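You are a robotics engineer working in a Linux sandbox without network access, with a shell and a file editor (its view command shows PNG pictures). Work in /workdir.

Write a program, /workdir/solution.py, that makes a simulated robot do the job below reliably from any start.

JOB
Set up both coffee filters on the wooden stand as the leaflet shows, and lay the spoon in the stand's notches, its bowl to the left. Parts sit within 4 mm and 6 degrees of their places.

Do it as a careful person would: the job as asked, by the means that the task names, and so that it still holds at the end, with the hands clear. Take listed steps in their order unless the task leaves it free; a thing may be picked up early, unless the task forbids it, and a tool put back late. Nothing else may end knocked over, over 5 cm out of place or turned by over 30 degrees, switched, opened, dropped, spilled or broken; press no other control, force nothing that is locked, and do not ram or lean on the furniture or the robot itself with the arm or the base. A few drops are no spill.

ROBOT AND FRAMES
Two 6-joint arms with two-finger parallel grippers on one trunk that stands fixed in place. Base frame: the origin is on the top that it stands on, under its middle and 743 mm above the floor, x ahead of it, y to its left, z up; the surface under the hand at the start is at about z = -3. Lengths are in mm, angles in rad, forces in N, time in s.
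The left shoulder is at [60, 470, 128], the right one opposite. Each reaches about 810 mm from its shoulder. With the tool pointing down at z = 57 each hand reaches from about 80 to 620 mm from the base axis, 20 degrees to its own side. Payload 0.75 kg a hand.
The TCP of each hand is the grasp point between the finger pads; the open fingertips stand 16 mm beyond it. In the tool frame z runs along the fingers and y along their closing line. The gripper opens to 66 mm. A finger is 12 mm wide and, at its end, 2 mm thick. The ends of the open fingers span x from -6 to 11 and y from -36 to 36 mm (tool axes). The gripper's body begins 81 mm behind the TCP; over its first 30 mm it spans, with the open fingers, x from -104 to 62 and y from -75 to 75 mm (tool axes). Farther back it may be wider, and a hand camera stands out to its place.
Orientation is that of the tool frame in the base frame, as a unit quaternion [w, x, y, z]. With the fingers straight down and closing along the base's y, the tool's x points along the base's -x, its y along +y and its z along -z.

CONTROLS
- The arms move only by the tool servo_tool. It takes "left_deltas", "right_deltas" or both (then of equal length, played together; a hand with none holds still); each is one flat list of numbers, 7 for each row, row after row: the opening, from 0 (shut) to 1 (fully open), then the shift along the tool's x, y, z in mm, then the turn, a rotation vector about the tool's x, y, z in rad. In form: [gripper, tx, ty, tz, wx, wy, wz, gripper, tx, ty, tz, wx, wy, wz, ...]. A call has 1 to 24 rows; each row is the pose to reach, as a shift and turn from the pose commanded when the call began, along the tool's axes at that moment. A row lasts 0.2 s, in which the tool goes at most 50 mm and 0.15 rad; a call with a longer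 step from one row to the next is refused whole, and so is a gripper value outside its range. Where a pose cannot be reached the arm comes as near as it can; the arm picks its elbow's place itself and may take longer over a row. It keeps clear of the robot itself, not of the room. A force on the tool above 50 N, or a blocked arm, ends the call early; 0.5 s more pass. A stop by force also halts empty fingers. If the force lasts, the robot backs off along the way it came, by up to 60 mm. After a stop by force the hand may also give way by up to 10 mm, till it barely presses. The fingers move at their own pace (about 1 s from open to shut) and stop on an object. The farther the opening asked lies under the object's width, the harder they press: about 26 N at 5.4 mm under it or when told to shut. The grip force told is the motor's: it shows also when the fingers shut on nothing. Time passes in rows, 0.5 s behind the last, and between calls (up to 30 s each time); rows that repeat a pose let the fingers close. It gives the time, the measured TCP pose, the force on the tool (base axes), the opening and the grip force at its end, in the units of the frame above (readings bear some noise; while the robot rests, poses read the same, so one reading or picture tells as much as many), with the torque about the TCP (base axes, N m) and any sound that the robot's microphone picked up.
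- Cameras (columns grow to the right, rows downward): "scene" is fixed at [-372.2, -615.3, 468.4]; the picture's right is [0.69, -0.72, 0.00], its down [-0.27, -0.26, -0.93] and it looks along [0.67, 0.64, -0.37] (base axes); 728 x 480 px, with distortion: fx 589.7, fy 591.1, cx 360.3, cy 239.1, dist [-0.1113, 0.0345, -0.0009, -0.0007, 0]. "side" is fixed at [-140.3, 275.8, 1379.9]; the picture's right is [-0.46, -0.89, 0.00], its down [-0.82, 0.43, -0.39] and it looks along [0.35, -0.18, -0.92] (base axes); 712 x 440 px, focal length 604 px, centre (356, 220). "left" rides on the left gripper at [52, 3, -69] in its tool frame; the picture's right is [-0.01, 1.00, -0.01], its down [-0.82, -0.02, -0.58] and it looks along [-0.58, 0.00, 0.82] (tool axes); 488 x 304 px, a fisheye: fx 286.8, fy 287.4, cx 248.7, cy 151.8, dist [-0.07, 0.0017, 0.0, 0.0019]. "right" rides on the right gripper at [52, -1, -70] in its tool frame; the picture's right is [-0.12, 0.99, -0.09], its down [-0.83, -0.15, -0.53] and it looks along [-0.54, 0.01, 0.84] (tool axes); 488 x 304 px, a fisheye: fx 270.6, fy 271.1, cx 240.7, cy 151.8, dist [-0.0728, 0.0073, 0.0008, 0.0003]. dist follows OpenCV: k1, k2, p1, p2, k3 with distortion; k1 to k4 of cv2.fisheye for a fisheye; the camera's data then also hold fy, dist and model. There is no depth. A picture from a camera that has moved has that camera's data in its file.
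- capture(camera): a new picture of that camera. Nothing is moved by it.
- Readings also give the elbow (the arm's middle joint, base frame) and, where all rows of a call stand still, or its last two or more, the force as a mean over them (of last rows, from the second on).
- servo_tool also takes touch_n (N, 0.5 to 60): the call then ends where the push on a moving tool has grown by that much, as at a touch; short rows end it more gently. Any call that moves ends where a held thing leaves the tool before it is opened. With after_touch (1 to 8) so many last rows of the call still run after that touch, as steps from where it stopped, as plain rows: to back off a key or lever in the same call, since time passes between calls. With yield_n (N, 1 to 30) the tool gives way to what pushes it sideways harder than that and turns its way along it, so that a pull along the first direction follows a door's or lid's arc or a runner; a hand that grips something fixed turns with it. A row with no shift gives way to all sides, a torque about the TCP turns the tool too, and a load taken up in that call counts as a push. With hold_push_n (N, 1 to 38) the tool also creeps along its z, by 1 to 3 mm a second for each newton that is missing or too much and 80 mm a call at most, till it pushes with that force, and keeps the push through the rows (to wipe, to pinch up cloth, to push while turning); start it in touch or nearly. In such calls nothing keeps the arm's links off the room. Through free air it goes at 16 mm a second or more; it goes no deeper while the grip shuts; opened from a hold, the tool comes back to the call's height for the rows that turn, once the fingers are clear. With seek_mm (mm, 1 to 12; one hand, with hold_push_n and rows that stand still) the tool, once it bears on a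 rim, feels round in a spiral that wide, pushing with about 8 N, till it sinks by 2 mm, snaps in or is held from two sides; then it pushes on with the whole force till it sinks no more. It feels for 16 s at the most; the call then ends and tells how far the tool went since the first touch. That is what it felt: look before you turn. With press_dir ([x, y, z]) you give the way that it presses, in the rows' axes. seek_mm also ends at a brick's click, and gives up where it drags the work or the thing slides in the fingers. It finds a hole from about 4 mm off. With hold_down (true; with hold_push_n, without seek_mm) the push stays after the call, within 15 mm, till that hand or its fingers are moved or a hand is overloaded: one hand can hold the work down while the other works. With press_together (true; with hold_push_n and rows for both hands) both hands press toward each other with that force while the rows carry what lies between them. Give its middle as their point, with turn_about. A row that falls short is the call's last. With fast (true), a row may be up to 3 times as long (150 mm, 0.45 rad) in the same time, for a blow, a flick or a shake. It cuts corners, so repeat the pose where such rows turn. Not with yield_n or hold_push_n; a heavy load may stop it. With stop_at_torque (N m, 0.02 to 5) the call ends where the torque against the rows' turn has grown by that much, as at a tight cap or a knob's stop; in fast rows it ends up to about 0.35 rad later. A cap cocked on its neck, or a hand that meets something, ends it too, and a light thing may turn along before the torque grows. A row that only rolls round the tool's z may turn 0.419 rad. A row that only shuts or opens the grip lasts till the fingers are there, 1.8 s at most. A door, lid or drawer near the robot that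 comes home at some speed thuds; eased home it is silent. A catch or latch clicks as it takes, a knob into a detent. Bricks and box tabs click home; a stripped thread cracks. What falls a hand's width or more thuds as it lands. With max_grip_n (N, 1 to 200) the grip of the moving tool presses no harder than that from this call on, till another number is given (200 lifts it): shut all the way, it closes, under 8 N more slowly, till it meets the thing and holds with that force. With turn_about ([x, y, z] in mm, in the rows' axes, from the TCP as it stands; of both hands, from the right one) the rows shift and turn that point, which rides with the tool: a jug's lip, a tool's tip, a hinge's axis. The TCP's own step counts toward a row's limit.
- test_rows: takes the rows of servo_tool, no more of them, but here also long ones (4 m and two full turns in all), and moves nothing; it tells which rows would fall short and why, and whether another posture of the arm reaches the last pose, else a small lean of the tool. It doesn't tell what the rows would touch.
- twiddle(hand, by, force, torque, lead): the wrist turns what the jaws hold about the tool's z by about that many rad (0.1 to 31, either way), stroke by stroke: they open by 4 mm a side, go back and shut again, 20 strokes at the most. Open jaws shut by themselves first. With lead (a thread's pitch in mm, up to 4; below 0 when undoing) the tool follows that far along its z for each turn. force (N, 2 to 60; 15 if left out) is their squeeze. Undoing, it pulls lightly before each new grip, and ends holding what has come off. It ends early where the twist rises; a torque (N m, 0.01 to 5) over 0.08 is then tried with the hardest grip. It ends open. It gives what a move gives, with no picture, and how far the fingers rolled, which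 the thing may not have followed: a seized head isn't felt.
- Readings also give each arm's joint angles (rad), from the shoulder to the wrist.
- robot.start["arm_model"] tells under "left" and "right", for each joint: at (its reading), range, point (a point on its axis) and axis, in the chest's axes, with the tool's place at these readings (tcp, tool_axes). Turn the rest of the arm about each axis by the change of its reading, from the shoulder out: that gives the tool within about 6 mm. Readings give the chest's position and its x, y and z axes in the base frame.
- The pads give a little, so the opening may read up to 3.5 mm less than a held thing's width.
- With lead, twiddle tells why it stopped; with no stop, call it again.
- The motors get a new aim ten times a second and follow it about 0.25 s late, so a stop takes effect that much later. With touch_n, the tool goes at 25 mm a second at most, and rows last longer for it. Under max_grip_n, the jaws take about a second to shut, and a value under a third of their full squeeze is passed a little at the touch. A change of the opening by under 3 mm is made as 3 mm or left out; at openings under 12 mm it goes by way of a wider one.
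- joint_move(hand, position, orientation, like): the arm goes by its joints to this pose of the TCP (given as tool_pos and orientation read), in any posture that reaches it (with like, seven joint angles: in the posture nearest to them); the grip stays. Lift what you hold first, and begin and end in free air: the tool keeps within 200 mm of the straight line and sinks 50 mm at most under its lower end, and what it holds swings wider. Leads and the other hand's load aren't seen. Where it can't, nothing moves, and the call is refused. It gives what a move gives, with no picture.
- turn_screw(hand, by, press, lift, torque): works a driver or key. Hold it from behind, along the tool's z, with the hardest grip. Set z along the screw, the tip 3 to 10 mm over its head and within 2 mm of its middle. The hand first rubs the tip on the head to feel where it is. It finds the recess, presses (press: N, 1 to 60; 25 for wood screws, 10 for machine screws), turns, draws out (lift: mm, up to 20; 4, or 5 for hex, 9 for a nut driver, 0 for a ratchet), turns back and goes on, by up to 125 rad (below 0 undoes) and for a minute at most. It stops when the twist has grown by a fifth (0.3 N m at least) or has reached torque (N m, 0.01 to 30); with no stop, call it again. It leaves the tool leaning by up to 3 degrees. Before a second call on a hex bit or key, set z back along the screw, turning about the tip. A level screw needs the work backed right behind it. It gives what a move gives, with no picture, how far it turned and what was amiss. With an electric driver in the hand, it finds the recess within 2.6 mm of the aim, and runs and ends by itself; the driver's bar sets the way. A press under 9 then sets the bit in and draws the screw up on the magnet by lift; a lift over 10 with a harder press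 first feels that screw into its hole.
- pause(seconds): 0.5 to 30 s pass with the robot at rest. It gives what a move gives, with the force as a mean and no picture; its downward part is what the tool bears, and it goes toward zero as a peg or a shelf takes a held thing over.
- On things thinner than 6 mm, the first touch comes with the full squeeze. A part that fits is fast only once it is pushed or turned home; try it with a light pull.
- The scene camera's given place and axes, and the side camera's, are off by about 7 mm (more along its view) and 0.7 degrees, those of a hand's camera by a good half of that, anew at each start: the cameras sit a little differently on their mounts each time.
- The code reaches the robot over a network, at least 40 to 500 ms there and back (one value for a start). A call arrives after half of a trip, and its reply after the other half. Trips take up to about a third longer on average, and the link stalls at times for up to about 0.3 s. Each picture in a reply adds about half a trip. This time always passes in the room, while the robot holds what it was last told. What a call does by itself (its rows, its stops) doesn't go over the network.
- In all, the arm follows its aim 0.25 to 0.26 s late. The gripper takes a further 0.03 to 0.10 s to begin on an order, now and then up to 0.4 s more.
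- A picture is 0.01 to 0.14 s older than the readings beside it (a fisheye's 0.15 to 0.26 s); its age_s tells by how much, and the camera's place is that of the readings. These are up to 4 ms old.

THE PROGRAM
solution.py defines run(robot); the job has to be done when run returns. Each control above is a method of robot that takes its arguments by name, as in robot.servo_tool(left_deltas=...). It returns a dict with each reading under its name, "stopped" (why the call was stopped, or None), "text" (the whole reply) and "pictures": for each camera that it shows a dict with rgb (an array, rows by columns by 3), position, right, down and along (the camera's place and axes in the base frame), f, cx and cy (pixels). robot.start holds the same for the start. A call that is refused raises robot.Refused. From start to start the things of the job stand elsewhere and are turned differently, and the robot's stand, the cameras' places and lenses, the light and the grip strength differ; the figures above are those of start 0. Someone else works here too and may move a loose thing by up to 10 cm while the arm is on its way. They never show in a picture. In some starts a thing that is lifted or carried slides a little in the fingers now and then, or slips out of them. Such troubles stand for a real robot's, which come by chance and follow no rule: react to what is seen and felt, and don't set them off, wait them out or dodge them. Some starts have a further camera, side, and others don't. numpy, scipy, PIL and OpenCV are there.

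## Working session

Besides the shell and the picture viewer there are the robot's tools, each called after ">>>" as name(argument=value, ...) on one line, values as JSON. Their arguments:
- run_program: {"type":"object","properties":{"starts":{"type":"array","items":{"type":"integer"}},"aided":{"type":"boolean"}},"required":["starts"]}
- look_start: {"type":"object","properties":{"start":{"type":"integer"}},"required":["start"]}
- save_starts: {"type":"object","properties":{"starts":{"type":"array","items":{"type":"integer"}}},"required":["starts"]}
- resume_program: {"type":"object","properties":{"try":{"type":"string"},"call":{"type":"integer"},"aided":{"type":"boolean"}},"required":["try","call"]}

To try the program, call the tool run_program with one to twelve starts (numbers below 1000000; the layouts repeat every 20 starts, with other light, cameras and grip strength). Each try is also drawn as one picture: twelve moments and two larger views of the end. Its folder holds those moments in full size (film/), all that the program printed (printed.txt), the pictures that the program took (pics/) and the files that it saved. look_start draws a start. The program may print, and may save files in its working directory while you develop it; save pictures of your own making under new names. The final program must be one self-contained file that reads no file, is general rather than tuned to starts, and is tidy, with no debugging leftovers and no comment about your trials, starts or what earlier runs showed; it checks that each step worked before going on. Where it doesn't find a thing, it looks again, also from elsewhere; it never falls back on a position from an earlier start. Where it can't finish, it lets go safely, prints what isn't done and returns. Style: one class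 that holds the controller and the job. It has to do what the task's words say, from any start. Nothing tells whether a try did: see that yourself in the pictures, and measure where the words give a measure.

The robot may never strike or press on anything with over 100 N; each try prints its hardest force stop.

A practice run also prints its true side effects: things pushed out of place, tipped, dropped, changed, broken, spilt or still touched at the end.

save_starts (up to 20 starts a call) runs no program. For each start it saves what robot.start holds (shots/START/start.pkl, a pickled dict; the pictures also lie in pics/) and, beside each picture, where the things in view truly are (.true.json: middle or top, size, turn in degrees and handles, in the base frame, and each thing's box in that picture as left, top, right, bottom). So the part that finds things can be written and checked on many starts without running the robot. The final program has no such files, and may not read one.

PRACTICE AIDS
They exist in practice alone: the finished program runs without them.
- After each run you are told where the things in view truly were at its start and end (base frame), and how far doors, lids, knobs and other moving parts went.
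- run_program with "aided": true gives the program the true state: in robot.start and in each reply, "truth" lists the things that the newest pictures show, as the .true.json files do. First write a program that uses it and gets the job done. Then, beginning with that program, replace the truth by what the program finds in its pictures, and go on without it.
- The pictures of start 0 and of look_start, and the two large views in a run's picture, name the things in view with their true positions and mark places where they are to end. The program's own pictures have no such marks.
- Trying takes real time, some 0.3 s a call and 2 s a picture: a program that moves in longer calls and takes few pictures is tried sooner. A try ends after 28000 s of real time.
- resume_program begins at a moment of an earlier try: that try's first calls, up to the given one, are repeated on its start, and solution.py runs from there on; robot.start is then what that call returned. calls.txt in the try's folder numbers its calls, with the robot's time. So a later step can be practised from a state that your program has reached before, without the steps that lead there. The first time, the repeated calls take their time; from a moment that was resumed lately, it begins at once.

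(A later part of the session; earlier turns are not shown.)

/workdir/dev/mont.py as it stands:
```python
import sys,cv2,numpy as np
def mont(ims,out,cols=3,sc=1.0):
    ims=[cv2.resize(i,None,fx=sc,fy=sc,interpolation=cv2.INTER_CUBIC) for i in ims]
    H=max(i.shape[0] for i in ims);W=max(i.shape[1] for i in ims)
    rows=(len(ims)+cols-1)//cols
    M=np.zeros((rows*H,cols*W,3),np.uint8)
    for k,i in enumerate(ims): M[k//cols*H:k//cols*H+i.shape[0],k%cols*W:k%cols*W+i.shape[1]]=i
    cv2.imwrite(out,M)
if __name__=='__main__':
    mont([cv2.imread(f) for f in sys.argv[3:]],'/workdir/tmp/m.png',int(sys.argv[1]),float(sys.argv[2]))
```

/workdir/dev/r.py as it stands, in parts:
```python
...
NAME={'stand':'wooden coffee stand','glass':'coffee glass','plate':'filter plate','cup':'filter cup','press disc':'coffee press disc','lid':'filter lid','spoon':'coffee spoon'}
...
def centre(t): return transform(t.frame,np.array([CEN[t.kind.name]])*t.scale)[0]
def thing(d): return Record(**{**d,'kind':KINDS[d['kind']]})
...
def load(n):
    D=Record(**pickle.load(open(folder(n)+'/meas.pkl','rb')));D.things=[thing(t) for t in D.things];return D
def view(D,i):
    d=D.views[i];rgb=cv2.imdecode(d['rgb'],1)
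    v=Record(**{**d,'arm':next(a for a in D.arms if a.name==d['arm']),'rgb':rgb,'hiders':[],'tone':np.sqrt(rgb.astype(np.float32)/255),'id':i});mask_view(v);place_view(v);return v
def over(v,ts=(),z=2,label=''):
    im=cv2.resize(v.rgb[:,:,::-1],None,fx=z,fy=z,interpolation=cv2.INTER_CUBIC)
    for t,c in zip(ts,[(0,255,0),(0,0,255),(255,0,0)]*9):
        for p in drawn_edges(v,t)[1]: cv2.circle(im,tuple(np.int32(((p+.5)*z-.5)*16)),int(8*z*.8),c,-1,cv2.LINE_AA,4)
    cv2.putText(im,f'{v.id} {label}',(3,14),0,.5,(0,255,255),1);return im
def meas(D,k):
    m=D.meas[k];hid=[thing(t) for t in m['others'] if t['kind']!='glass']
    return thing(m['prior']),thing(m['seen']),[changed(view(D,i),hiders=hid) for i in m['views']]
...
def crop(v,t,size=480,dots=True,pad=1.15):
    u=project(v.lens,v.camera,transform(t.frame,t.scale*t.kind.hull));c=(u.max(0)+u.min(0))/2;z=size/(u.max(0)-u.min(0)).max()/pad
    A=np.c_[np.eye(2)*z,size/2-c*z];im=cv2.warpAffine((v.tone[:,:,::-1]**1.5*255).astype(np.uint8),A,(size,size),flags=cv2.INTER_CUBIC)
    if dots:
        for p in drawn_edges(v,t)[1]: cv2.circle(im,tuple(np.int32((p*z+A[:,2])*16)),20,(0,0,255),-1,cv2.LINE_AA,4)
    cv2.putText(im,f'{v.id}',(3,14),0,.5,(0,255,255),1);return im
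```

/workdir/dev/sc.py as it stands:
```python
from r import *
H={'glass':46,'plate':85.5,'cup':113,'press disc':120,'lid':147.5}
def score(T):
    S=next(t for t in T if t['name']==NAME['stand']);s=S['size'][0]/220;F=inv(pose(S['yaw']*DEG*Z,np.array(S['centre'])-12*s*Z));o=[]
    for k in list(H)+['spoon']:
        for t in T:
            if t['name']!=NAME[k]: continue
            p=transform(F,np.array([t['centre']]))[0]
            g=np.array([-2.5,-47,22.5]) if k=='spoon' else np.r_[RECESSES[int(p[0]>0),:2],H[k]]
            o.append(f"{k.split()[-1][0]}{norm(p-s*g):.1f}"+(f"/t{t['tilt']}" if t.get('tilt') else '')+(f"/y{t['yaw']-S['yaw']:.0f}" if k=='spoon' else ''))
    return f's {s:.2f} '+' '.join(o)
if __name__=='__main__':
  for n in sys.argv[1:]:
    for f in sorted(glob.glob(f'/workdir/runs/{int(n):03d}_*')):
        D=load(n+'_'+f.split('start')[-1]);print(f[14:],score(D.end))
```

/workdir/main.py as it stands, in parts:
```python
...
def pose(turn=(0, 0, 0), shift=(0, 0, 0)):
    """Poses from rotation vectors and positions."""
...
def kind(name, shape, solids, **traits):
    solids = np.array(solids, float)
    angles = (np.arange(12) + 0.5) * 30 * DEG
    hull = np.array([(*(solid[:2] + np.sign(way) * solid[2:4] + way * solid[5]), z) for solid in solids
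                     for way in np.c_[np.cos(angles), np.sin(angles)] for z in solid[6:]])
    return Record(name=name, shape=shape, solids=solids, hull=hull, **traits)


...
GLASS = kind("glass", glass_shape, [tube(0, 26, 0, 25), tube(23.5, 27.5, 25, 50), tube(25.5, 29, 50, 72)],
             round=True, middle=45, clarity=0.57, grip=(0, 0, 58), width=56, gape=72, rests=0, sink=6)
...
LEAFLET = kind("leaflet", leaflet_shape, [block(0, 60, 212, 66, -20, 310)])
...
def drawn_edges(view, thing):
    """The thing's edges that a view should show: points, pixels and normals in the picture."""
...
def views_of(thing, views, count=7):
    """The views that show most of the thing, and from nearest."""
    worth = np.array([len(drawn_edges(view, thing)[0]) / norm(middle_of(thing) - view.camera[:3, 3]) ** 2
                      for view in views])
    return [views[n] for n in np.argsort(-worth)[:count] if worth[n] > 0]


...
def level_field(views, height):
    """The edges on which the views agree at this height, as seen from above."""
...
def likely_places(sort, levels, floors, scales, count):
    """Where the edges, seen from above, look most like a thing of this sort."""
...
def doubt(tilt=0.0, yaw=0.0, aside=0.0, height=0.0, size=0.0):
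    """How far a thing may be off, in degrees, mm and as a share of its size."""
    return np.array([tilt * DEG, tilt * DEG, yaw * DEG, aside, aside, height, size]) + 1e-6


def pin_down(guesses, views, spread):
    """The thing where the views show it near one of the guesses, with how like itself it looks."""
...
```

>>> run_program(starts=[28,20,24,30,48,50,33,44,32,36,22,38], aided=true)

```text
start 28: the program ran to its end; ended at 2161 s after 1365 calls; force stops 0; side effects: none; picture: runs/029_start28/film.png
truly, at the start (base frame, mm): wooden coffee stand middle [398.0, 88.0, 13.0], turned -82.0 degrees; coffee glass middle [411.0, 260.0, 37.0], turned -80.0 degrees; filter plate middle [380.0, 354.0, 11.0], turned 54.0 degrees; filter cup middle [176.0, 376.0, 24.0], turned 44.0 degrees; coffee press disc middle [195.0, 460.0, 7.0], turned -83.0 degrees; filter lid middle [279.0, 248.0, 14.0], turned -79.0 degrees; coffee glass middle [399.0, -344.0, 27.0], turned -179.0 degrees; filter plate middle [509.0, -260.0, 8.0], turned -16.0 degrees; filter cup middle [169.0, -100.0, 19.0], turned -54.0 degrees; coffee press disc middle [464.0, -168.0, 17.0], turned 137.0 degrees; filter lid middle [296.0, -123.0, 14.0], turned 124.0 degrees; coffee spoon middle [270.0, 73.0, 19.0], turned -79.0 degrees; white board middle [348.0, 78.0, -4.0], turned -87.0 degrees; spoon rest middle [274.0, 52.0, 11.0], turned -80.0 degrees; coffee set leaflet middle [595.0, 133.0, 124.0], turned -86.0 degrees; red gift box left lid wing middle [281.0, -763.0, -7.0], turned to 0.0 degrees (shut 90.0, open 0.0)
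truly, at the end (base frame, mm): wooden coffee stand middle [398.0, 87.0, 13.0], turned -82.0 degrees; coffee glass middle [408.0, 145.0, 47.0], turned -117.0 degrees; filter plate middle [407.0, 145.0, 86.0], turned 72.0 degrees; filter cup middle [409.0, 144.0, 113.0], turned -37.0 degrees; coffee press disc middle [408.0, 144.0, 120.0], turned -33.0 degrees; filter lid middle [408.0, 145.0, 147.0], turned -116.0 degrees; coffee glass middle [424.0, 36.0, 47.0], turned -141.0 degrees; filter plate middle [424.0, 37.0, 86.0], turned 45.0 degrees; filter cup middle [424.0, 35.0, 113.0], turned -16.0 degrees; coffee press disc middle [424.0, 35.0, 120.0], turned 160.0 degrees; filter lid middle [423.0, 34.0, 147.0], turned 151.0 degrees; coffee spoon middle [353.0, 84.0, 24.0], turned -82.0 degrees; red gift box left lid wing middle [281.0, -763.0, -7.0], turned to 0.0 degrees (shut 90.0, open 0.0); red gift box left inner wall middle [121.0, -688.0, -7.0], turned to -0.0 degrees (shut 90.0, open 0.0); red gift box left back ear middle [202.0, -760.0, -7.0], turned to 0.0 degrees (shut 90.0, open 0.0); red gift box left wall top middle [123.0, -720.0, -7.0], turned to -0.0 degrees (shut 90.0, open 0.0)
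truly, parts that move: red gift box left lid wing turns from 90 (shut) to 0 (open) degrees: 0 at the start, 0 to 0 on the way, 0 at the end; red gift box left back ear turns from 90 (shut) to 0 (open) degrees: 0 at the start, 0 to 0 on the way, 0 at the end; red gift box left inner wall turns from 90 (shut) to 0 (open) degrees: -0 at the start, -0 to -0 on the way, -0 at the end; red gift box left wall top turns from 90 (shut) to 0 (open) degrees: -0 at the start, -0 to -0 on the way, -0 at the end
Trouble: the press disc does not sit right.
Trouble: the press disc does not sit right.
Trouble: the press disc does not sit right.
calls 1364 pics 194 clock 2160 real 1987 cpu 154

start 20: the program ran to its end; ended at 1545 s after 924 calls; force stops 0; side effects: none; picture: runs/029_start20/film.png
truly, at the start (base frame, mm): wooden coffee stand middle [324.0, 5.0, 19.0], turned -93.0 degrees; coffee glass middle [142.0, 311.0, 36.0], turned -19.0 degrees; filter plate middle [380.0, 204.0, 16.0], turned 145.0 degrees; filter cup middle [311.0, 311.0, 34.0], turned 113.0 degrees; coffee press disc middle [442.0, 418.0, 13.0], turned -1.0 degrees; filter lid middle [226.0, 145.0, 19.0], turned -26.0 degrees; coffee glass middle [523.0, -280.0, 32.0], turned -49.0 degrees; filter plate middle [194.0, -358.0, 8.0], turned -15.0 degrees; filter cup middle [222.0, -236.0, 34.0], turned -4.0 degrees; coffee press disc middle [128.0, -249.0, 20.0], turned 174.0 degrees; filter lid middle [104.0, -159.0, 9.0], turned -45.0 degrees; coffee spoon middle [208.0, 7.0, 24.0], turned -94.0 degrees; coffee set leaflet middle [545.0, 9.0, 130.0], turned -95.0 degrees; white board middle [286.0, 7.0, 2.0], turned -93.0 degrees; spoon rest middle [206.0, -20.0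, 16.0], turned -94.0 degrees
truly, at the end (base frame, mm): wooden coffee stand middle [324.0, 5.0, 19.0], turned -93.0 degrees; coffee glass middle [344.0, 59.0, 52.0], turned -22.0 degrees; filter plate middle [343.0, 60.0, 91.0], turned 140.0 degrees; filter cup middle [343.0, 60.0, 118.0], turned 109.0 degrees; coffee press disc middle [343.0, 59.0, 125.0], turned -2.0 degrees; filter lid middle [343.0, 59.0, 152.0], turned -28.0 degrees; coffee glass middle [338.0, -51.0, 52.0], turned -53.0 degrees; filter plate middle [338.0, -52.0, 91.0], turned -19.0 degrees; filter cup middle [339.0, -52.0, 118.0], turned -8.0 degrees; coffee press disc middle [339.0, -51.0, 125.0], turned 48.0 degrees; filter lid middle [340.0, -50.0, 152.0], turned -47.0 degrees; coffee spoon middle [279.0, 12.0, 29.0], turned -93.0 degrees; light switch rocker middle [701.0, 504.0, 500.0], turned to 7.0 degrees (shut -7.0, open 7.0)
truly, parts that move: light switch rocker turns from -7 (shut) to 7 (open) degrees: 7 at the start, 7 to 7 on the way, 7 at the end; red gift box left inner wall turns from 90 (shut) to 0 (open) degrees: -0 at the start, -0 to -0 on the way, -0 at the end
calls 923 pics 129 clock 1545 real 1562 cpu 126

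start 24: the program ran to its end; ended at 1833 s after 918 calls; force stops 0; side effects: none; picture: runs/029_start24/film.png
truly, at the start (base frame, mm): wooden coffee stand middle [236.0, -31.0, 18.0], turned -97.0 degrees; coffee glass middle [186.0, 206.0, 43.0], turned -9.0 degrees; filter plate middle [201.0, 361.0, 6.0], turned -179.0 degrees; filter cup middle [272.0, 270.0, 34.0], turned -155.0 degrees; coffee press disc middle [80.0, 139.0, 22.0], turned 35.0 degrees; filter lid middle [31.0, 246.0, 9.0], turned -149.0 degrees; coffee glass middle [249.0, -199.0, 43.0], turned 15.0 degrees; filter plate middle [221.0, -329.0, 15.0], turned 32.0 degrees; filter cup middle [131.0, -186.0, 34.0], turned -56.0 degrees; coffee press disc middle [30.0, -219.0, 17.0], turned 71.0 degrees; filter lid middle [57.0, -319.0, 18.0], turned 57.0 degrees; coffee spoon middle [112.0, -4.0, 24.0], turned -101.0 degrees; coffee set leaflet middle [455.0, 14.0, 129.0], turned -95.0 degrees; white board middle [189.0, -26.0, 1.0], turned -93.0 degrees; spoon rest middle [107.0, -32.0, 15.0], turned -101.0 degrees
truly, at the end (base frame, mm): wooden coffee stand middle [236.0, -31.0, 18.0], turned -97.0 degrees; coffee glass middle [261.0, 24.0, 53.0], turned -16.0 degrees; filter plate middle [261.0, 25.0, 94.0], turned 144.0 degrees; filter cup middle [260.0, 25.0, 122.0], turned -162.0 degrees; coffee press disc middle [262.0, 24.0, 129.0], turned 28.0 degrees; filter lid middle [261.0, 24.0, 158.0], turned -153.0 degrees; coffee glass middle [248.0, -92.0, 53.0], turned 25.0 degrees; filter plate middle [247.0, -92.0, 94.0], turned 23.0 degrees; filter cup middle [248.0, -91.0, 122.0], turned -62.0 degrees; coffee press disc middle [249.0, -90.0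, 129.0], turned 2.0 degrees; filter lid middle [248.0, -91.0, 158.0], turned 50.0 degrees; coffee spoon middle [190.0, -22.0, 29.0], turned -97.0 degrees; light switch rocker middle [600.0, 484.0, 499.0], turned to 7.0 degrees (shut -7.0, open 7.0)
truly, parts that move: light switch rocker turns from -7 (shut) to 7 (open) degrees: 7 at the start, 7 to 7 on the way, 7 at the end
calls 917 pics 126 clock 1832 real 1665 cpu 100

start 30: the program ran to its end; ended at 1934 s after 1116 calls; force stops 0; side effects: none; picture: runs/029_start30/film.png
truly, at the start (base frame, mm): wooden coffee stand middle [402.0, -61.0, 17.0], turned 84.0 degrees; coffee glass middle [314.0, 271.0, 39.0], turned 175.0 degrees; filter plate middle [373.0, 386.0, 6.0], turned -34.0 degrees; filter cup middle [318.0, 167.0, 32.0], turned -17.0 degrees; coffee press disc middle [124.0, 223.0, 11.0], turned 69.0 degrees; filter lid middle [220.0, 267.0, 17.0], turned -167.0 degrees; coffee glass middle [497.0, -241.0, 39.0], turned 153.0 degrees; filter plate middle [313.0, -352.0, 14.0], turned -116.0 degrees; filter cup middle [243.0, -235.0, 32.0], turned -9.0 degrees; coffee press disc middle [376.0, 95.0, 20.0], turned -35.0 degrees; filter lid middle [462.0, -367.0, 8.0], turned -176.0 degrees; coffee spoon middle [250.0, -9.0, 22.0], turned 96.0 degrees; white board middle [339.0, 0.0, 1.0], turned -84.0 degrees; spoon rest middle [248.0, 17.0, 14.0], turned 96.0 degrees; coffee set leaflet middle [597.0, 69.0, 129.0], turned -85.0 degrees
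truly, at the end (base frame, mm): wooden coffee stand middle [379.0, -112.0, 17.0], turned -96.0 degrees; coffee glass middle [400.0, -61.0, 48.0], turned 154.0 degrees; filter plate middle [400.0, -61.0, 85.0], turned 134.0 degrees; filter cup middle [400.0, -62.0, 110.0], turned -156.0 degrees; coffee press disc middle [401.0, -62.0, 117.0], turned -55.0 degrees; filter lid middle [401.0, -61.0, 142.0], turned 38.0 degrees; coffee glass middle [390.0, -165.0, 48.0], turned 148.0 degrees; filter plate middle [390.0, -166.0, 85.0], turned -124.0 degrees; filter cup middle [390.0, -165.0, 110.0], turned -15.0 degrees; coffee press disc middle [389.0, -165.0, 117.0], turned -43.0 degrees; filter lid middle [390.0, -166.0, 142.0], turned 177.0 degrees; coffee spoon middle [335.0, -105.0, 27.0], turned -96.0 degrees; light switch rocker middle [667.0, 558.0, 499.0], turned to 7.0 degrees (shut -7.0, open 7.0)
truly, parts that move: light switch rocker turns from -7 (shut) to 7 (open) degrees: 7 at the start, 7 to 7 on the way, 7 at the end
Trouble: the stand was not where it should be.
calls 1115 pics 172 clock 1933 real 1748 cpu 111

start 48: the program ran to its end; ended at 1918 s after 1036 calls; force stops 0; side effects: none; picture: runs/029_start48/film.png
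truly, at the start (base frame, mm): wooden coffee stand middle [398.0, 88.0, 13.0], turned -82.0 degrees; coffee glass middle [411.0, 260.0, 37.0], turned -80.0 degrees; filter plate middle [380.0, 354.0, 11.0], turned 54.0 degrees; filter cup middle [177.0, 376.0, 24.0], turned 44.0 degrees; coffee press disc middle [195.0, 460.0, 7.0], turned -83.0 degrees; filter lid middle [279.0, 248.0, 14.0], turned -79.0 degrees; coffee glass middle [399.0, -344.0, 27.0], turned -179.0 degrees; filter plate middle [509.0, -260.0, 8.0], turned -16.0 degrees; filter cup middle [169.0, -100.0, 19.0], turned -54.0 degrees; coffee press disc middle [464.0, -168.0, 17.0], turned 137.0 degrees; filter lid middle [296.0, -123.0, 14.0], turned 124.0 degrees; coffee spoon middle [270.0, 73.0, 19.0], turned -79.0 degrees; white board middle [348.0, 78.0, -4.0], turned -87.0 degrees; spoon rest middle [274.0, 52.0, 11.0], turned -80.0 degrees; coffee set leaflet middle [595.0, 133.0, 124.0], turned -86.0 degrees; red gift box left lid wing middle [281.0, -763.0, -7.0], turned to 0.0 degrees (shut 90.0, open 0.0)
truly, at the end (base frame, mm): wooden coffee stand middle [398.0, 87.0, 13.0], turned -82.0 degrees; coffee glass middle [408.0, 144.0, 47.0], turned -102.0 degrees; filter plate middle [408.0, 144.0, 86.0], turned 47.0 degrees; filter cup middle [408.0, 144.0, 113.0], turned -67.0 degrees; coffee press disc middle [408.0, 144.0, 120.0], turned -74.0 degrees; filter lid middle [408.0, 145.0, 147.0], turned -86.0 degrees; coffee glass middle [423.0, 35.0, 47.0], turned -141.0 degrees; filter plate middle [424.0, 34.0, 86.0], turned 44.0 degrees; filter cup middle [423.0, 34.0, 113.0], turned -15.0 degrees; coffee press disc middle [424.0, 35.0, 120.0], turned 160.0 degrees; filter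 lid middle [424.0, 34.0, 147.0], turned 150.0 degrees; coffee spoon middle [353.0, 84.0, 24.0], turned -82.0 degrees; red gift box left lid wing middle [281.0, -763.0, -7.0], turned to 0.0 degrees (shut 90.0, open 0.0); red gift box left inner wall middle [121.0, -688.0, -7.0], turned to -0.0 degrees (shut 90.0, open 0.0); red gift box left back ear middle [202.0, -760.0, -7.0], turned to 0.0 degrees (shut 90.0, open 0.0); red gift box left wall top middle [123.0, -720.0, -7.0], turned to -0.0 degrees (shut 90.0, open 0.0)
truly, parts that move: red gift box left lid wing turns from 90 (shut) to 0 (open) degrees: 0 at the start, 0 to 0 on the way, 0 at the end; red gift box left back ear turns from 90 (shut) to 0 (open) degrees: 0 at the start, 0 to 0 on the way, 0 at the end; red gift box left inner wall turns from 90 (shut) to 0 (open) degrees: -0 at the start, -0 to -0 on the way, -0 at the end; red gift box left wall top turns from 90 (shut) to 0 (open) degrees: -0 at the start, -0 to -0 on the way, -0 at the end; light switch rocker turns from -7 (shut) to 7 (open) degrees: 7 at the start, 7 to 7 on the way, 7 at the end
Trouble: the glass was not where it should be.
calls 1035 pics 138 clock 1918 real 1772 cpu 121

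start 50: the program ran to its end; ended at 2215 s after 1158 calls; force stops 0; side effects: none; picture: runs/029_start50/film.png
truly, at the start (base frame, mm): wooden coffee stand middle [402.0, -61.0, 17.0], turned 84.0 degrees; coffee glass middle [314.0, 271.0, 39.0], turned 175.0 degrees; filter plate middle [373.0, 387.0, 6.0], turned -34.0 degrees; filter cup middle [318.0, 167.0, 32.0], turned -17.0 degrees; coffee press disc middle [124.0, 223.0, 11.0], turned 69.0 degrees; filter lid middle [220.0, 267.0, 17.0], turned -167.0 degrees; coffee glass middle [497.0, -241.0, 39.0], turned 153.0 degrees; filter plate middle [313.0, -352.0, 14.0], turned -116.0 degrees; filter cup middle [243.0, -235.0, 32.0], turned -9.0 degrees; coffee press disc middle [376.0, 95.0, 20.0], turned -35.0 degrees; filter lid middle [462.0, -367.0, 8.0], turned -176.0 degrees; coffee spoon middle [250.0, -9.0, 22.0], turned 96.0 degrees; spoon rest middle [248.0, 17.0, 14.0], turned 96.0 degrees; white board middle [339.0, 0.0, 1.0], turned -84.0 degrees; coffee set leaflet middle [597.0, 69.0, 129.0], turned -85.0 degrees
truly, at the end (base frame, mm): wooden coffee stand middle [401.0, -63.0, 17.0], turned -96.0 degrees; coffee glass middle [423.0, -13.0, 48.0], turned 155.0 degrees; filter plate middle [422.0, -13.0, 85.0], turned -94.0 degrees; filter cup middle [421.0, -12.0, 110.0], turned -19.0 degrees; coffee press disc middle [420.0, -11.0, 117.0], turned -41.0 degrees; filter lid middle [220.0, 267.0, 17.0], turned -167.0 degrees; coffee glass middle [412.0, -117.0, 48.0], turned 147.0 degrees; filter plate middle [412.0, -117.0, 85.0], turned -124.0 degrees; filter cup middle [413.0, -116.0, 110.0], turned -14.0 degrees; coffee press disc middle [414.0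, -115.0, 117.0], turned -57.0 degrees; filter lid middle [462.0, -367.0, 8.0], turned -176.0 degrees; coffee spoon middle [250.0, -9.0, 22.0], turned 96.0 degrees; light switch rocker middle [667.0, 558.0, 499.0], turned to 7.0 degrees (shut -7.0, open 7.0)
truly, parts that move: light switch rocker turns from -7 (shut) to 7 (open) degrees: 7 at the start, 7 to 7 on the way, 7 at the end; red gift box left inner wall turns from 90 (shut) to 0 (open) degrees: -0 at the start, -0 to -0 on the way, -0 at the end
Trouble: the cup does not sit right.
Trouble: the cup does not sit right.
Trouble: the press disc does not sit right.
Trouble: the press disc does not sit right.
Trouble: the press disc does not sit right.
Trouble: no press disc can be brought to its place.
Trouble: no press disc can be brought to its place.
Trouble: no press disc can be brought to its place.
Trouble: no press disc can be brought to its place.
Trouble: no press disc can be brought to its place.
Trouble: the press disc does not sit right.
Not done: the press disc on the left.
Not done: the lid on the left.
Not done: the lid on the right.
Not done: the spoon in the notches.
calls 1157 pics 162 clock 2214 real 2007 cpu 124

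start 33: the program ran to its end; ended at 1612 s after 979 calls; force stops 0; side effects: none; picture: runs/029_start33/film.png
truly, at the start (base frame, mm): wooden coffee stand middle [313.0, 45.0, 16.0], turned -85.0 degrees; coffee glass middle [314.0, 219.0, 41.0], turned 139.0 degrees; filter plate middle [246.0, 372.0, 12.0], turned 83.0 degrees; filter cup middle [81.0, 202.0, 23.0], turned -166.0 degrees; coffee press disc middle [119.0, 341.0, 20.0], turned 63.0 degrees; filter lid middle [217.0, 261.0, 16.0], turned -160.0 degrees; coffee glass middle [15.0, -138.0, 31.0], turned 52.0 degrees; filter plate middle [456.0, -283.0, 9.0], turned -58.0 degrees; filter cup middle [251.0, -349.0, 23.0], turned 137.0 degrees; coffee press disc middle [193.0, -264.0, 20.0], turned -101.0 degrees; filter lid middle [261.0, -188.0, 16.0], turned 78.0 degrees; coffee spoon middle [193.0, 29.0, 22.0], turned 84.0 degrees; coffee set leaflet middle [527.0, 75.0, 126.0], turned -84.0 degrees; white board middle [274.0, 41.0, -1.0], turned -85.0 degrees; spoon rest middle [196.0, 57.0, 13.0], turned 84.0 degrees
truly, at the end (base frame, mm): wooden coffee stand middle [313.0, 45.0, 16.0], turned -85.0 degrees; coffee glass middle [327.0, 105.0, 51.0], turned 130.0 degrees; filter plate middle [327.0, 105.0, 92.0], turned -56.0 degrees; filter cup middle [328.0, 104.0, 121.0], turned -162.0 degrees; coffee press disc middle [329.0, 104.0, 128.0], turned 68.0 degrees; filter lid middle [327.0, 103.0, 157.0], turned -156.0 degrees; coffee glass middle [338.0, -12.0, 51.0], turned 57.0 degrees; filter plate middle [338.0, -11.0, 92.0], turned 25.0 degrees; filter cup middle [338.0, -11.0, 121.0], turned 140.0 degrees; coffee press disc middle [339.0, -11.0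, 128.0], turned -97.0 degrees; filter lid middle [338.0, -10.0, 157.0], turned 84.0 degrees; coffee spoon middle [264.0, 43.0, 27.0], turned -85.0 degrees; light switch rocker middle [609.0, 594.0, 497.0], turned to 7.0 degrees (shut -7.0, open 7.0); red gift box left lid wing middle [236.0, -803.0, -5.0], turned to 0.0 degrees (shut 90.0, open 0.0)
truly, parts that move: red gift box left lid wing turns from 90 (shut) to 0 (open) degrees: 0 at the start, 0 to 0 on the way, 0 at the end; light switch rocker turns from -7 (shut) to 7 (open) degrees: 7 at the start, 7 to 7 on the way, 7 at the end; red gift box left inner wall turns from 90 (shut) to 0 (open) degrees: -0 at the start, -0 to -0 on the way, -0 at the end
Trouble: the glass was not where it should be.
calls 978 pics 136 clock 1612 real 1499 cpu 108

start 44: the program ran to its end; ended at 2542 s after 1262 calls; force stops 0; side effects: none; picture: runs/029_start44/film.png
truly, at the start (base frame, mm): wooden coffee stand middle [236.0, -31.0, 18.0], turned -97.0 degrees; coffee glass middle [186.0, 206.0, 43.0], turned -9.0 degrees; filter plate middle [201.0, 361.0, 6.0], turned -179.0 degrees; filter cup middle [272.0, 270.0, 34.0], turned -155.0 degrees; coffee press disc middle [80.0, 139.0, 22.0], turned 35.0 degrees; filter lid middle [31.0, 246.0, 9.0], turned -149.0 degrees; coffee glass middle [249.0, -199.0, 43.0], turned 15.0 degrees; filter plate middle [221.0, -329.0, 15.0], turned 32.0 degrees; filter cup middle [131.0, -186.0, 34.0], turned -56.0 degrees; coffee press disc middle [30.0, -219.0, 17.0], turned 70.0 degrees; filter lid middle [57.0, -319.0, 18.0], turned 57.0 degrees; coffee spoon middle [112.0, -4.0, 24.0], turned -101.0 degrees; coffee set leaflet middle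 [455.0, 14.0, 129.0], turned -95.0 degrees; white board middle [189.0, -26.0, 1.0], turned -93.0 degrees; spoon rest middle [107.0, -32.0, 15.0], turned -101.0 degrees
truly, at the end (base frame, mm): wooden coffee stand middle [235.0, -31.0, 18.0], turned -96.0 degrees; coffee glass middle [259.0, 25.0, 53.0], turned 47.0 degrees; filter plate middle [201.0, 361.0, 6.0], turned -179.0 degrees; filter cup middle [272.0, 270.0, 34.0], turned -155.0 degrees; coffee press disc middle [80.0, 139.0, 22.0], turned 35.0 degrees; filter lid middle [31.0, 246.0, 9.0], turned -149.0 degrees; coffee glass middle [187.0, -256.0, 33.0], turned -41.0 degrees; filter plate middle [221.0, -329.0, 15.0], turned 32.0 degrees; filter cup middle [131.0, -186.0, 34.0], turned -56.0 degrees; coffee press disc middle [30.0, -219.0, 17.0], turned 70.0 degrees; filter lid middle [57.0, -319.0, 18.0], turned 57.0 degrees; coffee spoon middle [112.0, -4.0, 24.0], turned -101.0 degrees; light switch rocker middle [600.0, 484.0, 499.0], turned to 7.0 degrees (shut -7.0, open 7.0)
truly, parts that move: light switch rocker turns from -7 (shut) to 7 (open) degrees: 7 at the start, 7 to 7 on the way, 7 at the end
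Trouble: the glass was not where it should be.
Trouble: the fingers missed the glass.
Trouble: the fingers missed the glass.
Trouble: the fingers missed the glass.
Trouble: the glass was not where it should be.
Trouble: the glass was not where it should be.
Trouble: the fingers missed the glass.
Trouble: the glass was not where it should be.
Trouble: no glass can be brought to its place.
Trouble: no glass can be brought to its place.
Trouble: no glass can be brought to its place.
Trouble: no glass can be brought to its place.
Not done: the glass on the right.
Not done: the plate on the left.
Not done: the plate on the right.
Not done: the cup on the left.
Not done: the cup on the right.
Not done: the press disc on the left.
Not done: the press disc on the right.
Not done: the lid on the left.
Not done: the lid on the right.
Not done: the spoon in the notches.
calls 1261 pics 306 clock 2542 real 1995 cpu 214

start 32: the program ran to its end; ended at 2112 s after 1073 calls; force stops 0; side effects: none; picture: runs/029_start32/film.png
truly, at the start (base frame, mm): wooden coffee stand middle [398.0, 78.0, 17.0], turned 92.0 degrees; coffee glass middle [105.0, 241.0, 32.0], turned 9.0 degrees; filter plate middle [406.0, 499.0, 7.0], turned -106.0 degrees; filter cup middle [383.0, 316.0, 33.0], turned 22.0 degrees; coffee press disc middle [301.0, 318.0, 21.0], turned -141.0 degrees; filter lid middle [234.0, 413.0, 18.0], turned -43.0 degrees; coffee glass middle [315.0, -267.0, 32.0], turned -82.0 degrees; filter plate middle [219.0, -144.0, 7.0], turned 33.0 degrees; filter cup middle [449.0, -258.0, 24.0], turned -13.0 degrees; coffee press disc middle [220.0, -7.0, 18.0], turned -107.0 degrees; filter lid middle [392.0, -137.0, 18.0], turned 13.0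 degrees; coffee spoon middle [282.0, 132.0, 23.0], turned 111.0 degrees; spoon rest middle [272.0, 158.0, 15.0], turned 111.0 degrees; white board middle [352.0, 136.0, 1.0], turned -85.0 degrees; coffee set leaflet middle [599.0, 179.0, 128.0], turned -84.0 degrees
truly, at the end (base frame, mm): wooden coffee stand middle [397.0, 79.0, 17.0], turned -88.0 degrees; coffee glass middle [412.0, 137.0, 51.0], turned 8.0 degrees; filter plate middle [412.0, 136.0, 91.0], turned -106.0 degrees; filter cup middle [413.0, 136.0, 118.0], turned 24.0 degrees; coffee press disc middle [414.0, 136.0, 125.0], turned -140.0 degrees; filter lid middle [414.0, 136.0, 153.0], turned -40.0 degrees; coffee glass middle [417.0, 24.0, 51.0], turned -78.0 degrees; filter plate middle [417.0, 25.0, 91.0], turned 36.0 degrees; filter cup middle [417.0, 25.0, 118.0], turned -10.0 degrees; coffee press disc middle [418.0, 25.0, 125.0], turned -13.0 degrees; filter lid middle [417.0, 25.0, 153.0], turned 13.0 degrees; coffee spoon middle [351.0, 82.0, 28.0], turned -88.0 degrees; red gift box left lid wing middle [314.0, -728.0, -3.0], turned to 0.0 degrees (shut 90.0, open 0.0); red gift box left inner wall middle [152.0, -659.0, -3.0], turned to -0.0 degrees (shut 90.0, open 0.0); red gift box left back ear middle [236.0, -728.0, -3.0], turned to 0.0 degrees (shut 90.0, open 0.0); spoon rest middle [272.0, 158.0, 15.0], turned 111.0 degrees
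truly, parts that move: red gift box left lid wing turns from 90 (shut) to 0 (open) degrees: 0 at the start, 0 to 0 on the way, 0 at the end; red gift box tuck flap turns from 90 (shut) to 0 (open) degrees: -0 at the start, -0 to -0 on the way, -0 at the end; red gift box left inner wall turns from 90 (shut) to 0 (open) degrees: -0 at the start, -0 to -0 on the way, -0 at the end; red gift box left back ear turns from 90 (shut) to 0 (open) degrees: 0 at the start, 0 to 0 on the way, 0 at the end; red gift box left wall top turns from 90 (shut) to 0 (open) degrees: -0 at the start, -0 to -0 on the way, -0 at the end; red gift box left outer wall turns from 90 (shut) to 0 (open) degrees: -0 at the start, -0 to -0 on the way, -0 at the end
Trouble: the press disc does not sit right.
calls 1072 pics 142 clock 2112 real 1832 cpu 107

start 36: the program ran to its end; ended at 1974 s after 1147 calls; force stops 0; side effects: none; picture: runs/029_start36/film.png
truly, at the start (base frame, mm): wooden coffee stand middle [392.0, 33.0, 19.0], turned -100.0 degrees; coffee glass middle [393.0, 284.0, 45.0], turned -13.0 degrees; filter plate middle [424.0, 414.0, 8.0], turned 43.0 degrees; filter cup middle [197.0, 303.0, 27.0], turned -23.0 degrees; coffee press disc middle [190.0, -69.0, 20.0], turned -153.0 degrees; filter lid middle [537.0, 304.0, 10.0], turned -67.0 degrees; coffee glass middle [108.0, -320.0, 35.0], turned -44.0 degrees; filter plate middle [452.0, -264.0, 17.0], turned -92.0 degrees; filter cup middle [156.0, -202.0, 27.0], turned -141.0 degrees; coffee press disc middle [334.0, -319.0, 21.0], turned -120.0 degrees; filter lid middle [315.0, -156.0, 20.0], turned 127.0 degrees; coffee spoon middle [270.0, 36.0, 26.0], turned 74.0 degrees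; spoon rest middle [278.0, 65.0, 17.0], turned 74.0 degrees; white board middle [347.0, 36.0, 2.0], turned -95.0 degrees; coffee set leaflet middle [616.0, 16.0, 129.0], turned -94.0 degrees
truly, at the end (base frame, mm): wooden coffee stand middle [392.0, 33.0, 19.0], turned -100.0 degrees; coffee glass middle [421.0, 88.0, 56.0], turned -8.0 degrees; filter plate middle [421.0, 89.0, 98.0], turned -13.0 degrees; filter cup middle [420.0, 89.0, 128.0], turned -16.0 degrees; coffee press disc middle [421.0, 89.0, 135.0], turned -74.0 degrees; filter lid middle [420.0, 89.0, 165.0], turned -66.0 degrees; coffee glass middle [400.0, -30.0, 56.0], turned 172.0 degrees; filter plate middle [401.0, -30.0, 98.0], turned -91.0 degrees; filter cup middle [402.0, -30.0, 128.0], turned -135.0 degrees; coffee press disc middle [402.0, -30.0, 135.0], turned -37.0 degrees; filter lid middle [403.0, -30.0, 165.0], turned 127.0 degrees; coffee spoon middle [343.0, 44.0, 31.0], turned -100.0 degrees
truly, parts that move: light switch rocker turns from -7 (shut) to 7 (open) degrees: 7 at the start, 7 to 7 on the way, 7 at the end; red gift box left inner wall turns from 90 (shut) to 0 (open) degrees: -0 at the start, -0 to -0 on the way, -0 at the end; red gift box left wall top turns from 90 (shut) to 0 (open) degrees: -0 at the start, -0 to -0 on the way, -0 at the end
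Trouble: the cup was not where it should be.
calls 1146 pics 171 clock 1973 real 1777 cpu 120

start 22: the program ran to its end; ended at 1583 s after 936 calls; force stops 0; side effects: none; picture: runs/029_start22/film.png
truly, at the start (base frame, mm): wooden coffee stand middle [404.0, 35.0, 19.0], turned -99.0 degrees; coffee glass middle [371.0, 246.0, 45.0], turned -41.0 degrees; filter plate middle [495.0, 383.0, 8.0], turned -68.0 degrees; filter cup middle [229.0, 274.0, 33.0], turned 26.0 degrees; coffee press disc middle [177.0, 368.0, 14.0], turned 125.0 degrees; filter lid middle [388.0, 381.0, 15.0], turned -105.0 degrees; coffee glass middle [180.0, -71.0, 35.0], turned 121.0 degrees; filter plate middle [393.0, -342.0, 7.0], turned 141.0 degrees; filter cup middle [295.0, -122.0, 36.0], turned -121.0 degrees; coffee press disc middle [214.0, -340.0, 14.0], turned 163.0 degrees; filter lid middle [166.0, -191.0, 10.0], turned 9.0 degrees; coffee spoon middle [280.0, 54.0, 25.0], turned 86.0 degrees; spoon rest middle [282.0, 83.0, 16.0], turned 86.0 degrees; white board middle [360.0, 41.0, 1.0], turned -94.0 degrees; coffee set leaflet middle [608.0, 10.0, 129.0], turned -94.0 degrees
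truly, at the end (base frame, mm): wooden coffee stand middle [404.0, 35.0, 19.0], turned -99.0 degrees; coffee glass middle [433.0, 91.0, 55.0], turned -36.0 degrees; filter plate middle [433.0, 92.0, 98.0], turned 161.0 degrees; filter cup middle [432.0, 92.0, 127.0], turned 76.0 degrees; coffee press disc middle [432.0, 92.0, 135.0], turned -79.0 degrees; filter lid middle [432.0, 91.0, 164.0], turned 153.0 degrees; coffee glass middle [414.0, -29.0, 55.0], turned 128.0 degrees; filter plate middle [413.0, -28.0, 98.0], turned 149.0 degrees; filter cup middle [414.0, -28.0, 127.0], turned -114.0 degrees; coffee press disc middle [415.0, -27.0, 135.0], turned 47.0 degrees; filter lid middle [415.0, -28.0, 164.0], turned 15.0 degrees; coffee spoon middle [356.0, 46.0, 31.0], turned -99.0 degrees; red gift box left lid wing middle [183.0, -785.0, -2.0], turned to 0.0 degrees (shut 90.0, open 0.0)
truly, parts that move: red gift box left lid wing turns from 90 (shut) to 0 (open) degrees: 0 at the start, 0 to 0 on the way, 0 at the end; red gift box left inner wall turns from 90 (shut) to 0 (open) degrees: -0 at the start, -0 to -0 on the way, -0 at the end; red gift box left back ear turns from 90 (shut) to 0 (open) degrees: 0 at the start, 0 to 0 on the way, 0 at the end
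calls 935 pics 125 clock 1583 real 1478 cpu 105

start 38: the program ran to its end; ended at 1183 s after 523 calls; force stops 0; side effects: none; picture: runs/029_start38/film.png
truly, at the start (base frame, mm): wooden coffee stand middle [365.0, -33.0, 21.0], turned -89.0 degrees; coffee glass middle [266.0, 244.0, 43.0], turned 60.0 degrees; filter plate middle [473.0, 276.0, 18.0], turned -111.0 degrees; filter cup middle [309.0, 135.0, 35.0], turned 177.0 degrees; coffee press disc middle [479.0, 376.0, 14.0], turned 176.0 degrees; filter lid middle [191.0, 290.0, 13.0], turned -62.0 degrees; coffee glass middle [403.0, -183.0, 43.0], turned 11.0 degrees; filter plate middle [422.0, -338.0, 18.0], turned 29.0 degrees; filter cup middle [171.0, -246.0, 31.0], turned 161.0 degrees; coffee press disc middle [309.0, -219.0, 24.0], turned 144.0 degrees; filter lid middle [167.0, -345.0, 17.0], turned 124.0 degrees; coffee spoon middle [258.0, -39.0, 26.0], turned 80.0 degrees; spoon rest middle [263.0, -14.0, 18.0], turned 80.0 degrees; white board middle [331.0, -36.0, 5.0], turned -93.0 degrees; coffee set leaflet middle [600.0, -65.0, 132.0], turned -94.0 degrees
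truly, at the end (base frame, mm): wooden coffee stand middle [365.0, -33.0, 21.0], turned -89.0 degrees; coffee glass middle [381.0, 19.0, 52.0], turned 61.0 degrees; filter plate middle [473.0, 276.0, 18.0], turned -111.0 degrees; filter cup middle [309.0, 135.0, 35.0], turned 177.0 degrees; coffee press disc middle [479.0, 376.0, 14.0], turned 176.0 degrees; filter lid middle [191.0, 290.0, 13.0], turned -62.0 degrees; coffee glass middle [403.0, -183.0, 43.0], turned 11.0 degrees; filter plate middle [422.0, -338.0, 18.0], turned 29.0 degrees; filter cup middle [171.0, -246.0, 31.0], turned 161.0 degrees; coffee press disc middle [309.0, -219.0, 24.0], turned 144.0 degrees; filter lid middle [167.0, -345.0, 17.0], turned 124.0 degrees; coffee spoon middle [258.0, -39.0, 26.0], turned 80.0 degrees
Trouble: the fingers missed the glass.
Trouble: the glass was not where it should be.
Trouble: the glass was not where it should be.
Trouble: the glass was not where it should be.
Trouble: the glass was not where it should be.
Trouble: the glass was not where it should be.
Trouble: the glass was not where it should be.
Trouble: the glass was not where it should be.
Trouble: the glass was not where it should be.
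Not done: the glass on the right.
Not done: the plate on the left.
Not done: the plate on the right.
Not done: the cup on the left.
Not done: the cup on the right.
Not done: the press disc on the left.
Not done: the press disc on the right.
Not done: the lid on the left.
Not done: the lid on the right.
Not done: the spoon in the notches.
calls 522 pics 119 clock 1183 real 1091 cpu 137
```

```bash
cd /workdir; (cd dev; python3 sc.py 29 | grep -vE "start(38|44)"); grep -h SURVEY runs/029_start{38,44}/log.txt | sed 's/  */ /g;s/SURVEY stand \[.*\]//'; ./lg 29_38 0 330 | grep -E "PICK|FAIL|meas glass|grip" | cut -c1-80 | tail -17; echo; ./lg 29_44 0 900 | grep -E "PICK|FAIL|STOP|SOUND|DONE" | cut -c1-80
```

```text
029_start20 s 0.98 g0.7 g0.9 p1.8 p1.4 c1.8 c1.2 d1.5 d0.3 l1.5 l1.5 s2.4/y0
029_start22 s 1.07 g0.8 g1.7 p0.9 p0.9 c0.9 c0.8 d0.8 d1.4 l0.7 l1.5 s1.6/y0
029_start24 s 1.03 g0.5 g1.5 p1.0 p1.4 c1.7 c0.8 d0.7 d1.8 l0.5 l0.7 s1.9/y0
029_start28 s 0.99 g1.0 g1.5 p1.3 p2.4 c1.2 c0.9 d0.5 d0.9 l0.9 l0.9 s1.7/y0
029_start30 s 0.92 g1.7 g0.4 p1.6 p0.9 c1.0 c0.3 d0.5 d1.2 l1.3 l0.9 s1.2/y0
029_start32 s 1.00 g1.7 g0.3 p1.2 p1.4 c0.4 c1.3 d1.0 d1.7 l1.2 l1.4 s2.4/y0
029_start33 s 1.04 g0.6 g1.4 p0.7 p1.4 c1.6 c1.3 d2.5 d2.3 l1.8 l1.9 s0.3/y0
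029_start36 s 1.07 g1.1 g0.9 p0.5 p0.7 c1.6 c1.6 d0.5 d1.5 l1.6 l2.5 s0.9/y0
029_start48 s 0.99 g0.5 g0.6 p0.5 p1.2 c0.4 c0.9 d0.5 d0.9 l0.9 l1.1 s1.7/y0
029_start50 s 0.92 g0.5 g1.0 p1.0 p0.9 c2.4 c0.9 d3.8 d2.2 l368.0 l288.8 s118.0/y192
 108  -89 s 0.920 like 1.00 cu1.02 li1.00 pr0.99 cu0.96 pl0.96 pr0.94 li0.93 sp0.90 pl0.90 gl0.95 gl0.82
 108  -97 s 1.031 like 0.94 pl1.10 cu0.95 cu0.95 pl0.94 li0.93 li0.89 gl1.21 pr0.85 pr0.78 sp0.76 gl0.98
185 FAIL pick the glass was not where it should be
194 PICK glass left [269.3 245.3 9.7] tilt 0 polar [-47. 306.6 80. 2. -0.3 -13.6
200 meas glass [46] like 1.30 d [0.2 -0. 0.1] tilt 0.5>0.3
203 meas glass [46, 47] like 1.08 d [-0. 0.2 -0.] tilt 0.3>0.2
218 grip 0 -> 51.5 15.2 [0.1 -0.2 -0.7]
221 meas glass [48] like 0.79 d [-0.6 0.2 0.9] tilt 4.9>4.0
225 meas glass [49] like 1.09 d [0.5 0.6 -0.6] tilt 0.5>1.3
239 meas glass [50] like 1.27 d [-0.1 0. 0.1] tilt 0.3>0.6
241 grip 64 -> 63.6 0.0 [0.2 0.3 -0.]
249 meas glass [51, 52] like 1.34 d [-0.1 0.2 -0.3] tilt 0.0>0.3
249 PICK glass right [540.6 -185.7 28.9] tilt 32 polar [31.2 520.9 87.1 119.3 -2
257 meas glass [53] like 0.28 d [-8.1 1. -1.4] tilt 31.6>31.3
277 FAIL pick the glass was not where it should be
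294 meas glass [61, 62] like 1.32 d [-0.3 -0.8 -0.1] tilt 0.3>0.2
294 PICK glass right [538.9 -185.2 30.3] tilt 30 polar [31.1 520.9 89.4 118.9 -2
298 meas glass [63] like 0.27 d [-6.9 1.6 -2.2] tilt 30.3>28.7
318 FAIL pick the glass was not where it should be

117 PICK glass right [248.8 -199.1 4.] tilt 0 polar [55. 333.6 79.7 -10.2 0. 0.4
142 STOP stopped in row 7 (right hand): the held thing left the tool; the comman
333 FAIL set_up the glass was not where it should be
343 PICK glass right [249.3 -87.1 0.2] tilt 10 polar [62.4 423.8 75.3 28.9 5.5 -
371 FAIL pick the fingers missed the glass
379 PICK glass right [247.2 -88. 5.2] tilt 16 polar [61.8 418.4 79.2 59.4 1.5 -9
414 FAIL pick the fingers missed the glass
424 PICK glass right [246.6 -86.3 9.4] tilt 24 polar [60.3 411.5 78.9 -104. 5.4 
455 FAIL pick the fingers missed the glass
463 PICK glass right [247.3 -86.9 13.7] tilt 12 polar [63.7 413.5 88.4 14.8 -0.9
490 FAIL pick the glass was not where it should be
604 PICK glass left [187.3 205.3 3.9] tilt 1 polar [-64.4 297.9 79.6 4.4 0.6 0.8
706 DONE glass [-55.8 17. 8.5] tilt 1.1 calls 102
706 PICK glass right [394.6 -114.9 13.7] tilt 21 polar [49.7 479.4 85.3 -46.6 -8
```

```bash
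cd /workdir; ./lg 29_44 130 150 | cut -c1-80; ./lg 29_38 108 190 | grep -vE "meas stand" | cut -c1-80; cd dev; python3 - <<'E'
from r import *
D=load('29_44');last=None
for i,v in enumerate(D.views):
    for t in v['truth']:
        if t['name']==NAME['glass'] and t['centre'][1]<0 and (t['centre'],t['tilt'])!=last: last=t['centre'],t['tilt'];print(i,v['call'],last,end='; ')
ims=[over(view(D,i),[],1) for i in (37,next(i for i,v in enumerate(D.views) if v['call']>343))]
D=load('29_38');V=[view(D,i) for i in range(32)];st=thing(D.meas[0]['prior']);G=[thing(t) for t in D.meas[0]['others'] if t['kind']=='glass']
S=next(t for t in D.start if t['name']==NAME['stand']);g=Record(kind=GLASS,scale=st.scale,frame=pose(shift=np.array([403,-183,43])+centre(st)-S['centre']-36*st.scale*Z));f=pin_down([g],V,doubt(3,0,3,3))
print('\ntrue',f.likeness,f.frame[:3,3],[(x.frame[:3,3],x.likeness) for x in G])
fx=[t for t in D.things if t.kind.name in('trunk','shoulder','leaflet','table and wall')];print([t.frame[:3,3] for t in fx if t.kind is LEAFLET])
levels=cache(lambda h:level_field(V,h));L=likely_places(GLASS,levels,st.frame[2,3]+np.array([-9,0,14]),[st.scale],30);print([(k,round(float(p.first),2)) for k,p in enumerate(L) if norm((p.frame-f.frame)[:2,3])<25])
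a=np.hstack(ims);b=np.hstack([crop(v,G[-1],244,pad=1.6) for v in views_of(G[-1],V)[:2]]+[crop(v,f,244,pad=1.6) for v in views_of(f,V)[:2]]);cv2.imwrite('/workdir/tmp/m.png',np.vstack([a,b]))
print([len(drawn_edges(v,G[-1])[0]) for v in views_of(G[-1],V)],[len(drawn_edges(v,f)[0]) for v in views_of(f,V)])
E
```

```text
130 creep 6 from [-0.2 0.7 -13.8] to [0.5 0.4 0.] j3 114
137 creep 7 from [0.5 0.4 -19.1] to [-0. -0. -1.3] j3 116
138 grip 0 -> 58.0 16.4 [0.1 -0.2 -1.3]
139 lift 25 n1 went [1.3 1. 24.3]
141 meas glass [36] like 1.10 d [0.2 0.2 -0.2] tilt 3.9>3.9
142 STOP stopped in row 7 (right hand): the held thing left the tool; the comman
144 meas glass [37] like 0.40 d [-5.4 0.6 1.7] tilt 3.7>22.5
146 grip 66 -> 66.0 0.1 [0.1 0. 0.]
147 lift 40 n1 went [-2.3 -3. 39.9]
108 SURVEY stand [367.5 -32.1 10.3] -89 s 0.920 like 1.00 cu1.02 li1.00 pr0.99 c
117 PICK glass right [535.9 -187.6 34.9] tilt 29 polar [30.6 521.6 96.7 -45.4 19
121 meas glass [34] like 0.94 d [-0.2 -0.3 -1.7] tilt 29.0>35.2
124 meas glass [34, 35] like 0.96 d [1.6 0.5 -2.6] tilt 35.2>32.6
135 creep 11 from [2.5 0.9 -21.7] to [0.1 -0.2 -1.] j3 101
149 creep 14 from [0.1 -0.2 -30.4] to [-0.1 -0.2 0.5] j3 104
150 grip 0 -> 0.0 2.6 [-0.5 0.1 -2.2]
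152 grip 64 -> 63.4 0.0 [0.4 -0.5 0.2]
153 lift 49 n1 went [0.7 0.2 44.2]
153 FAIL pick the fingers missed the glass
159 PICK glass right [538.6 -185.3 31.9] tilt 33 polar [30.9 518.3 89.7 118.6 -2
165 meas glass [38] like 0.30 d [-3.5 1.5 -0.2] tilt 32.6>31.3
185 FAIL pick the glass was not where it should be
0 7 ([249.0, -199.0, 43.0], 0); 36 141 ([252.0, -196.0, 67.0], 4); 37 144 ([187.0, -256.0, 33.0], 87); 
true 0.828014950086677 [ 404.3 -182.3    9.6] [(array([269.3, 245.3,   9.7]), np.float64(0.9548383136163904)), (array([ 535.9, -187.6,   34.9]), np.float64(0.8240513316910768))]
[array([503.3, -57.8,   0.8])]
[(4, 0.3)]
[231, 228, 197, 234, 231, 233, 216] [233, 218, 233, 233, 180, 169, 233]
```

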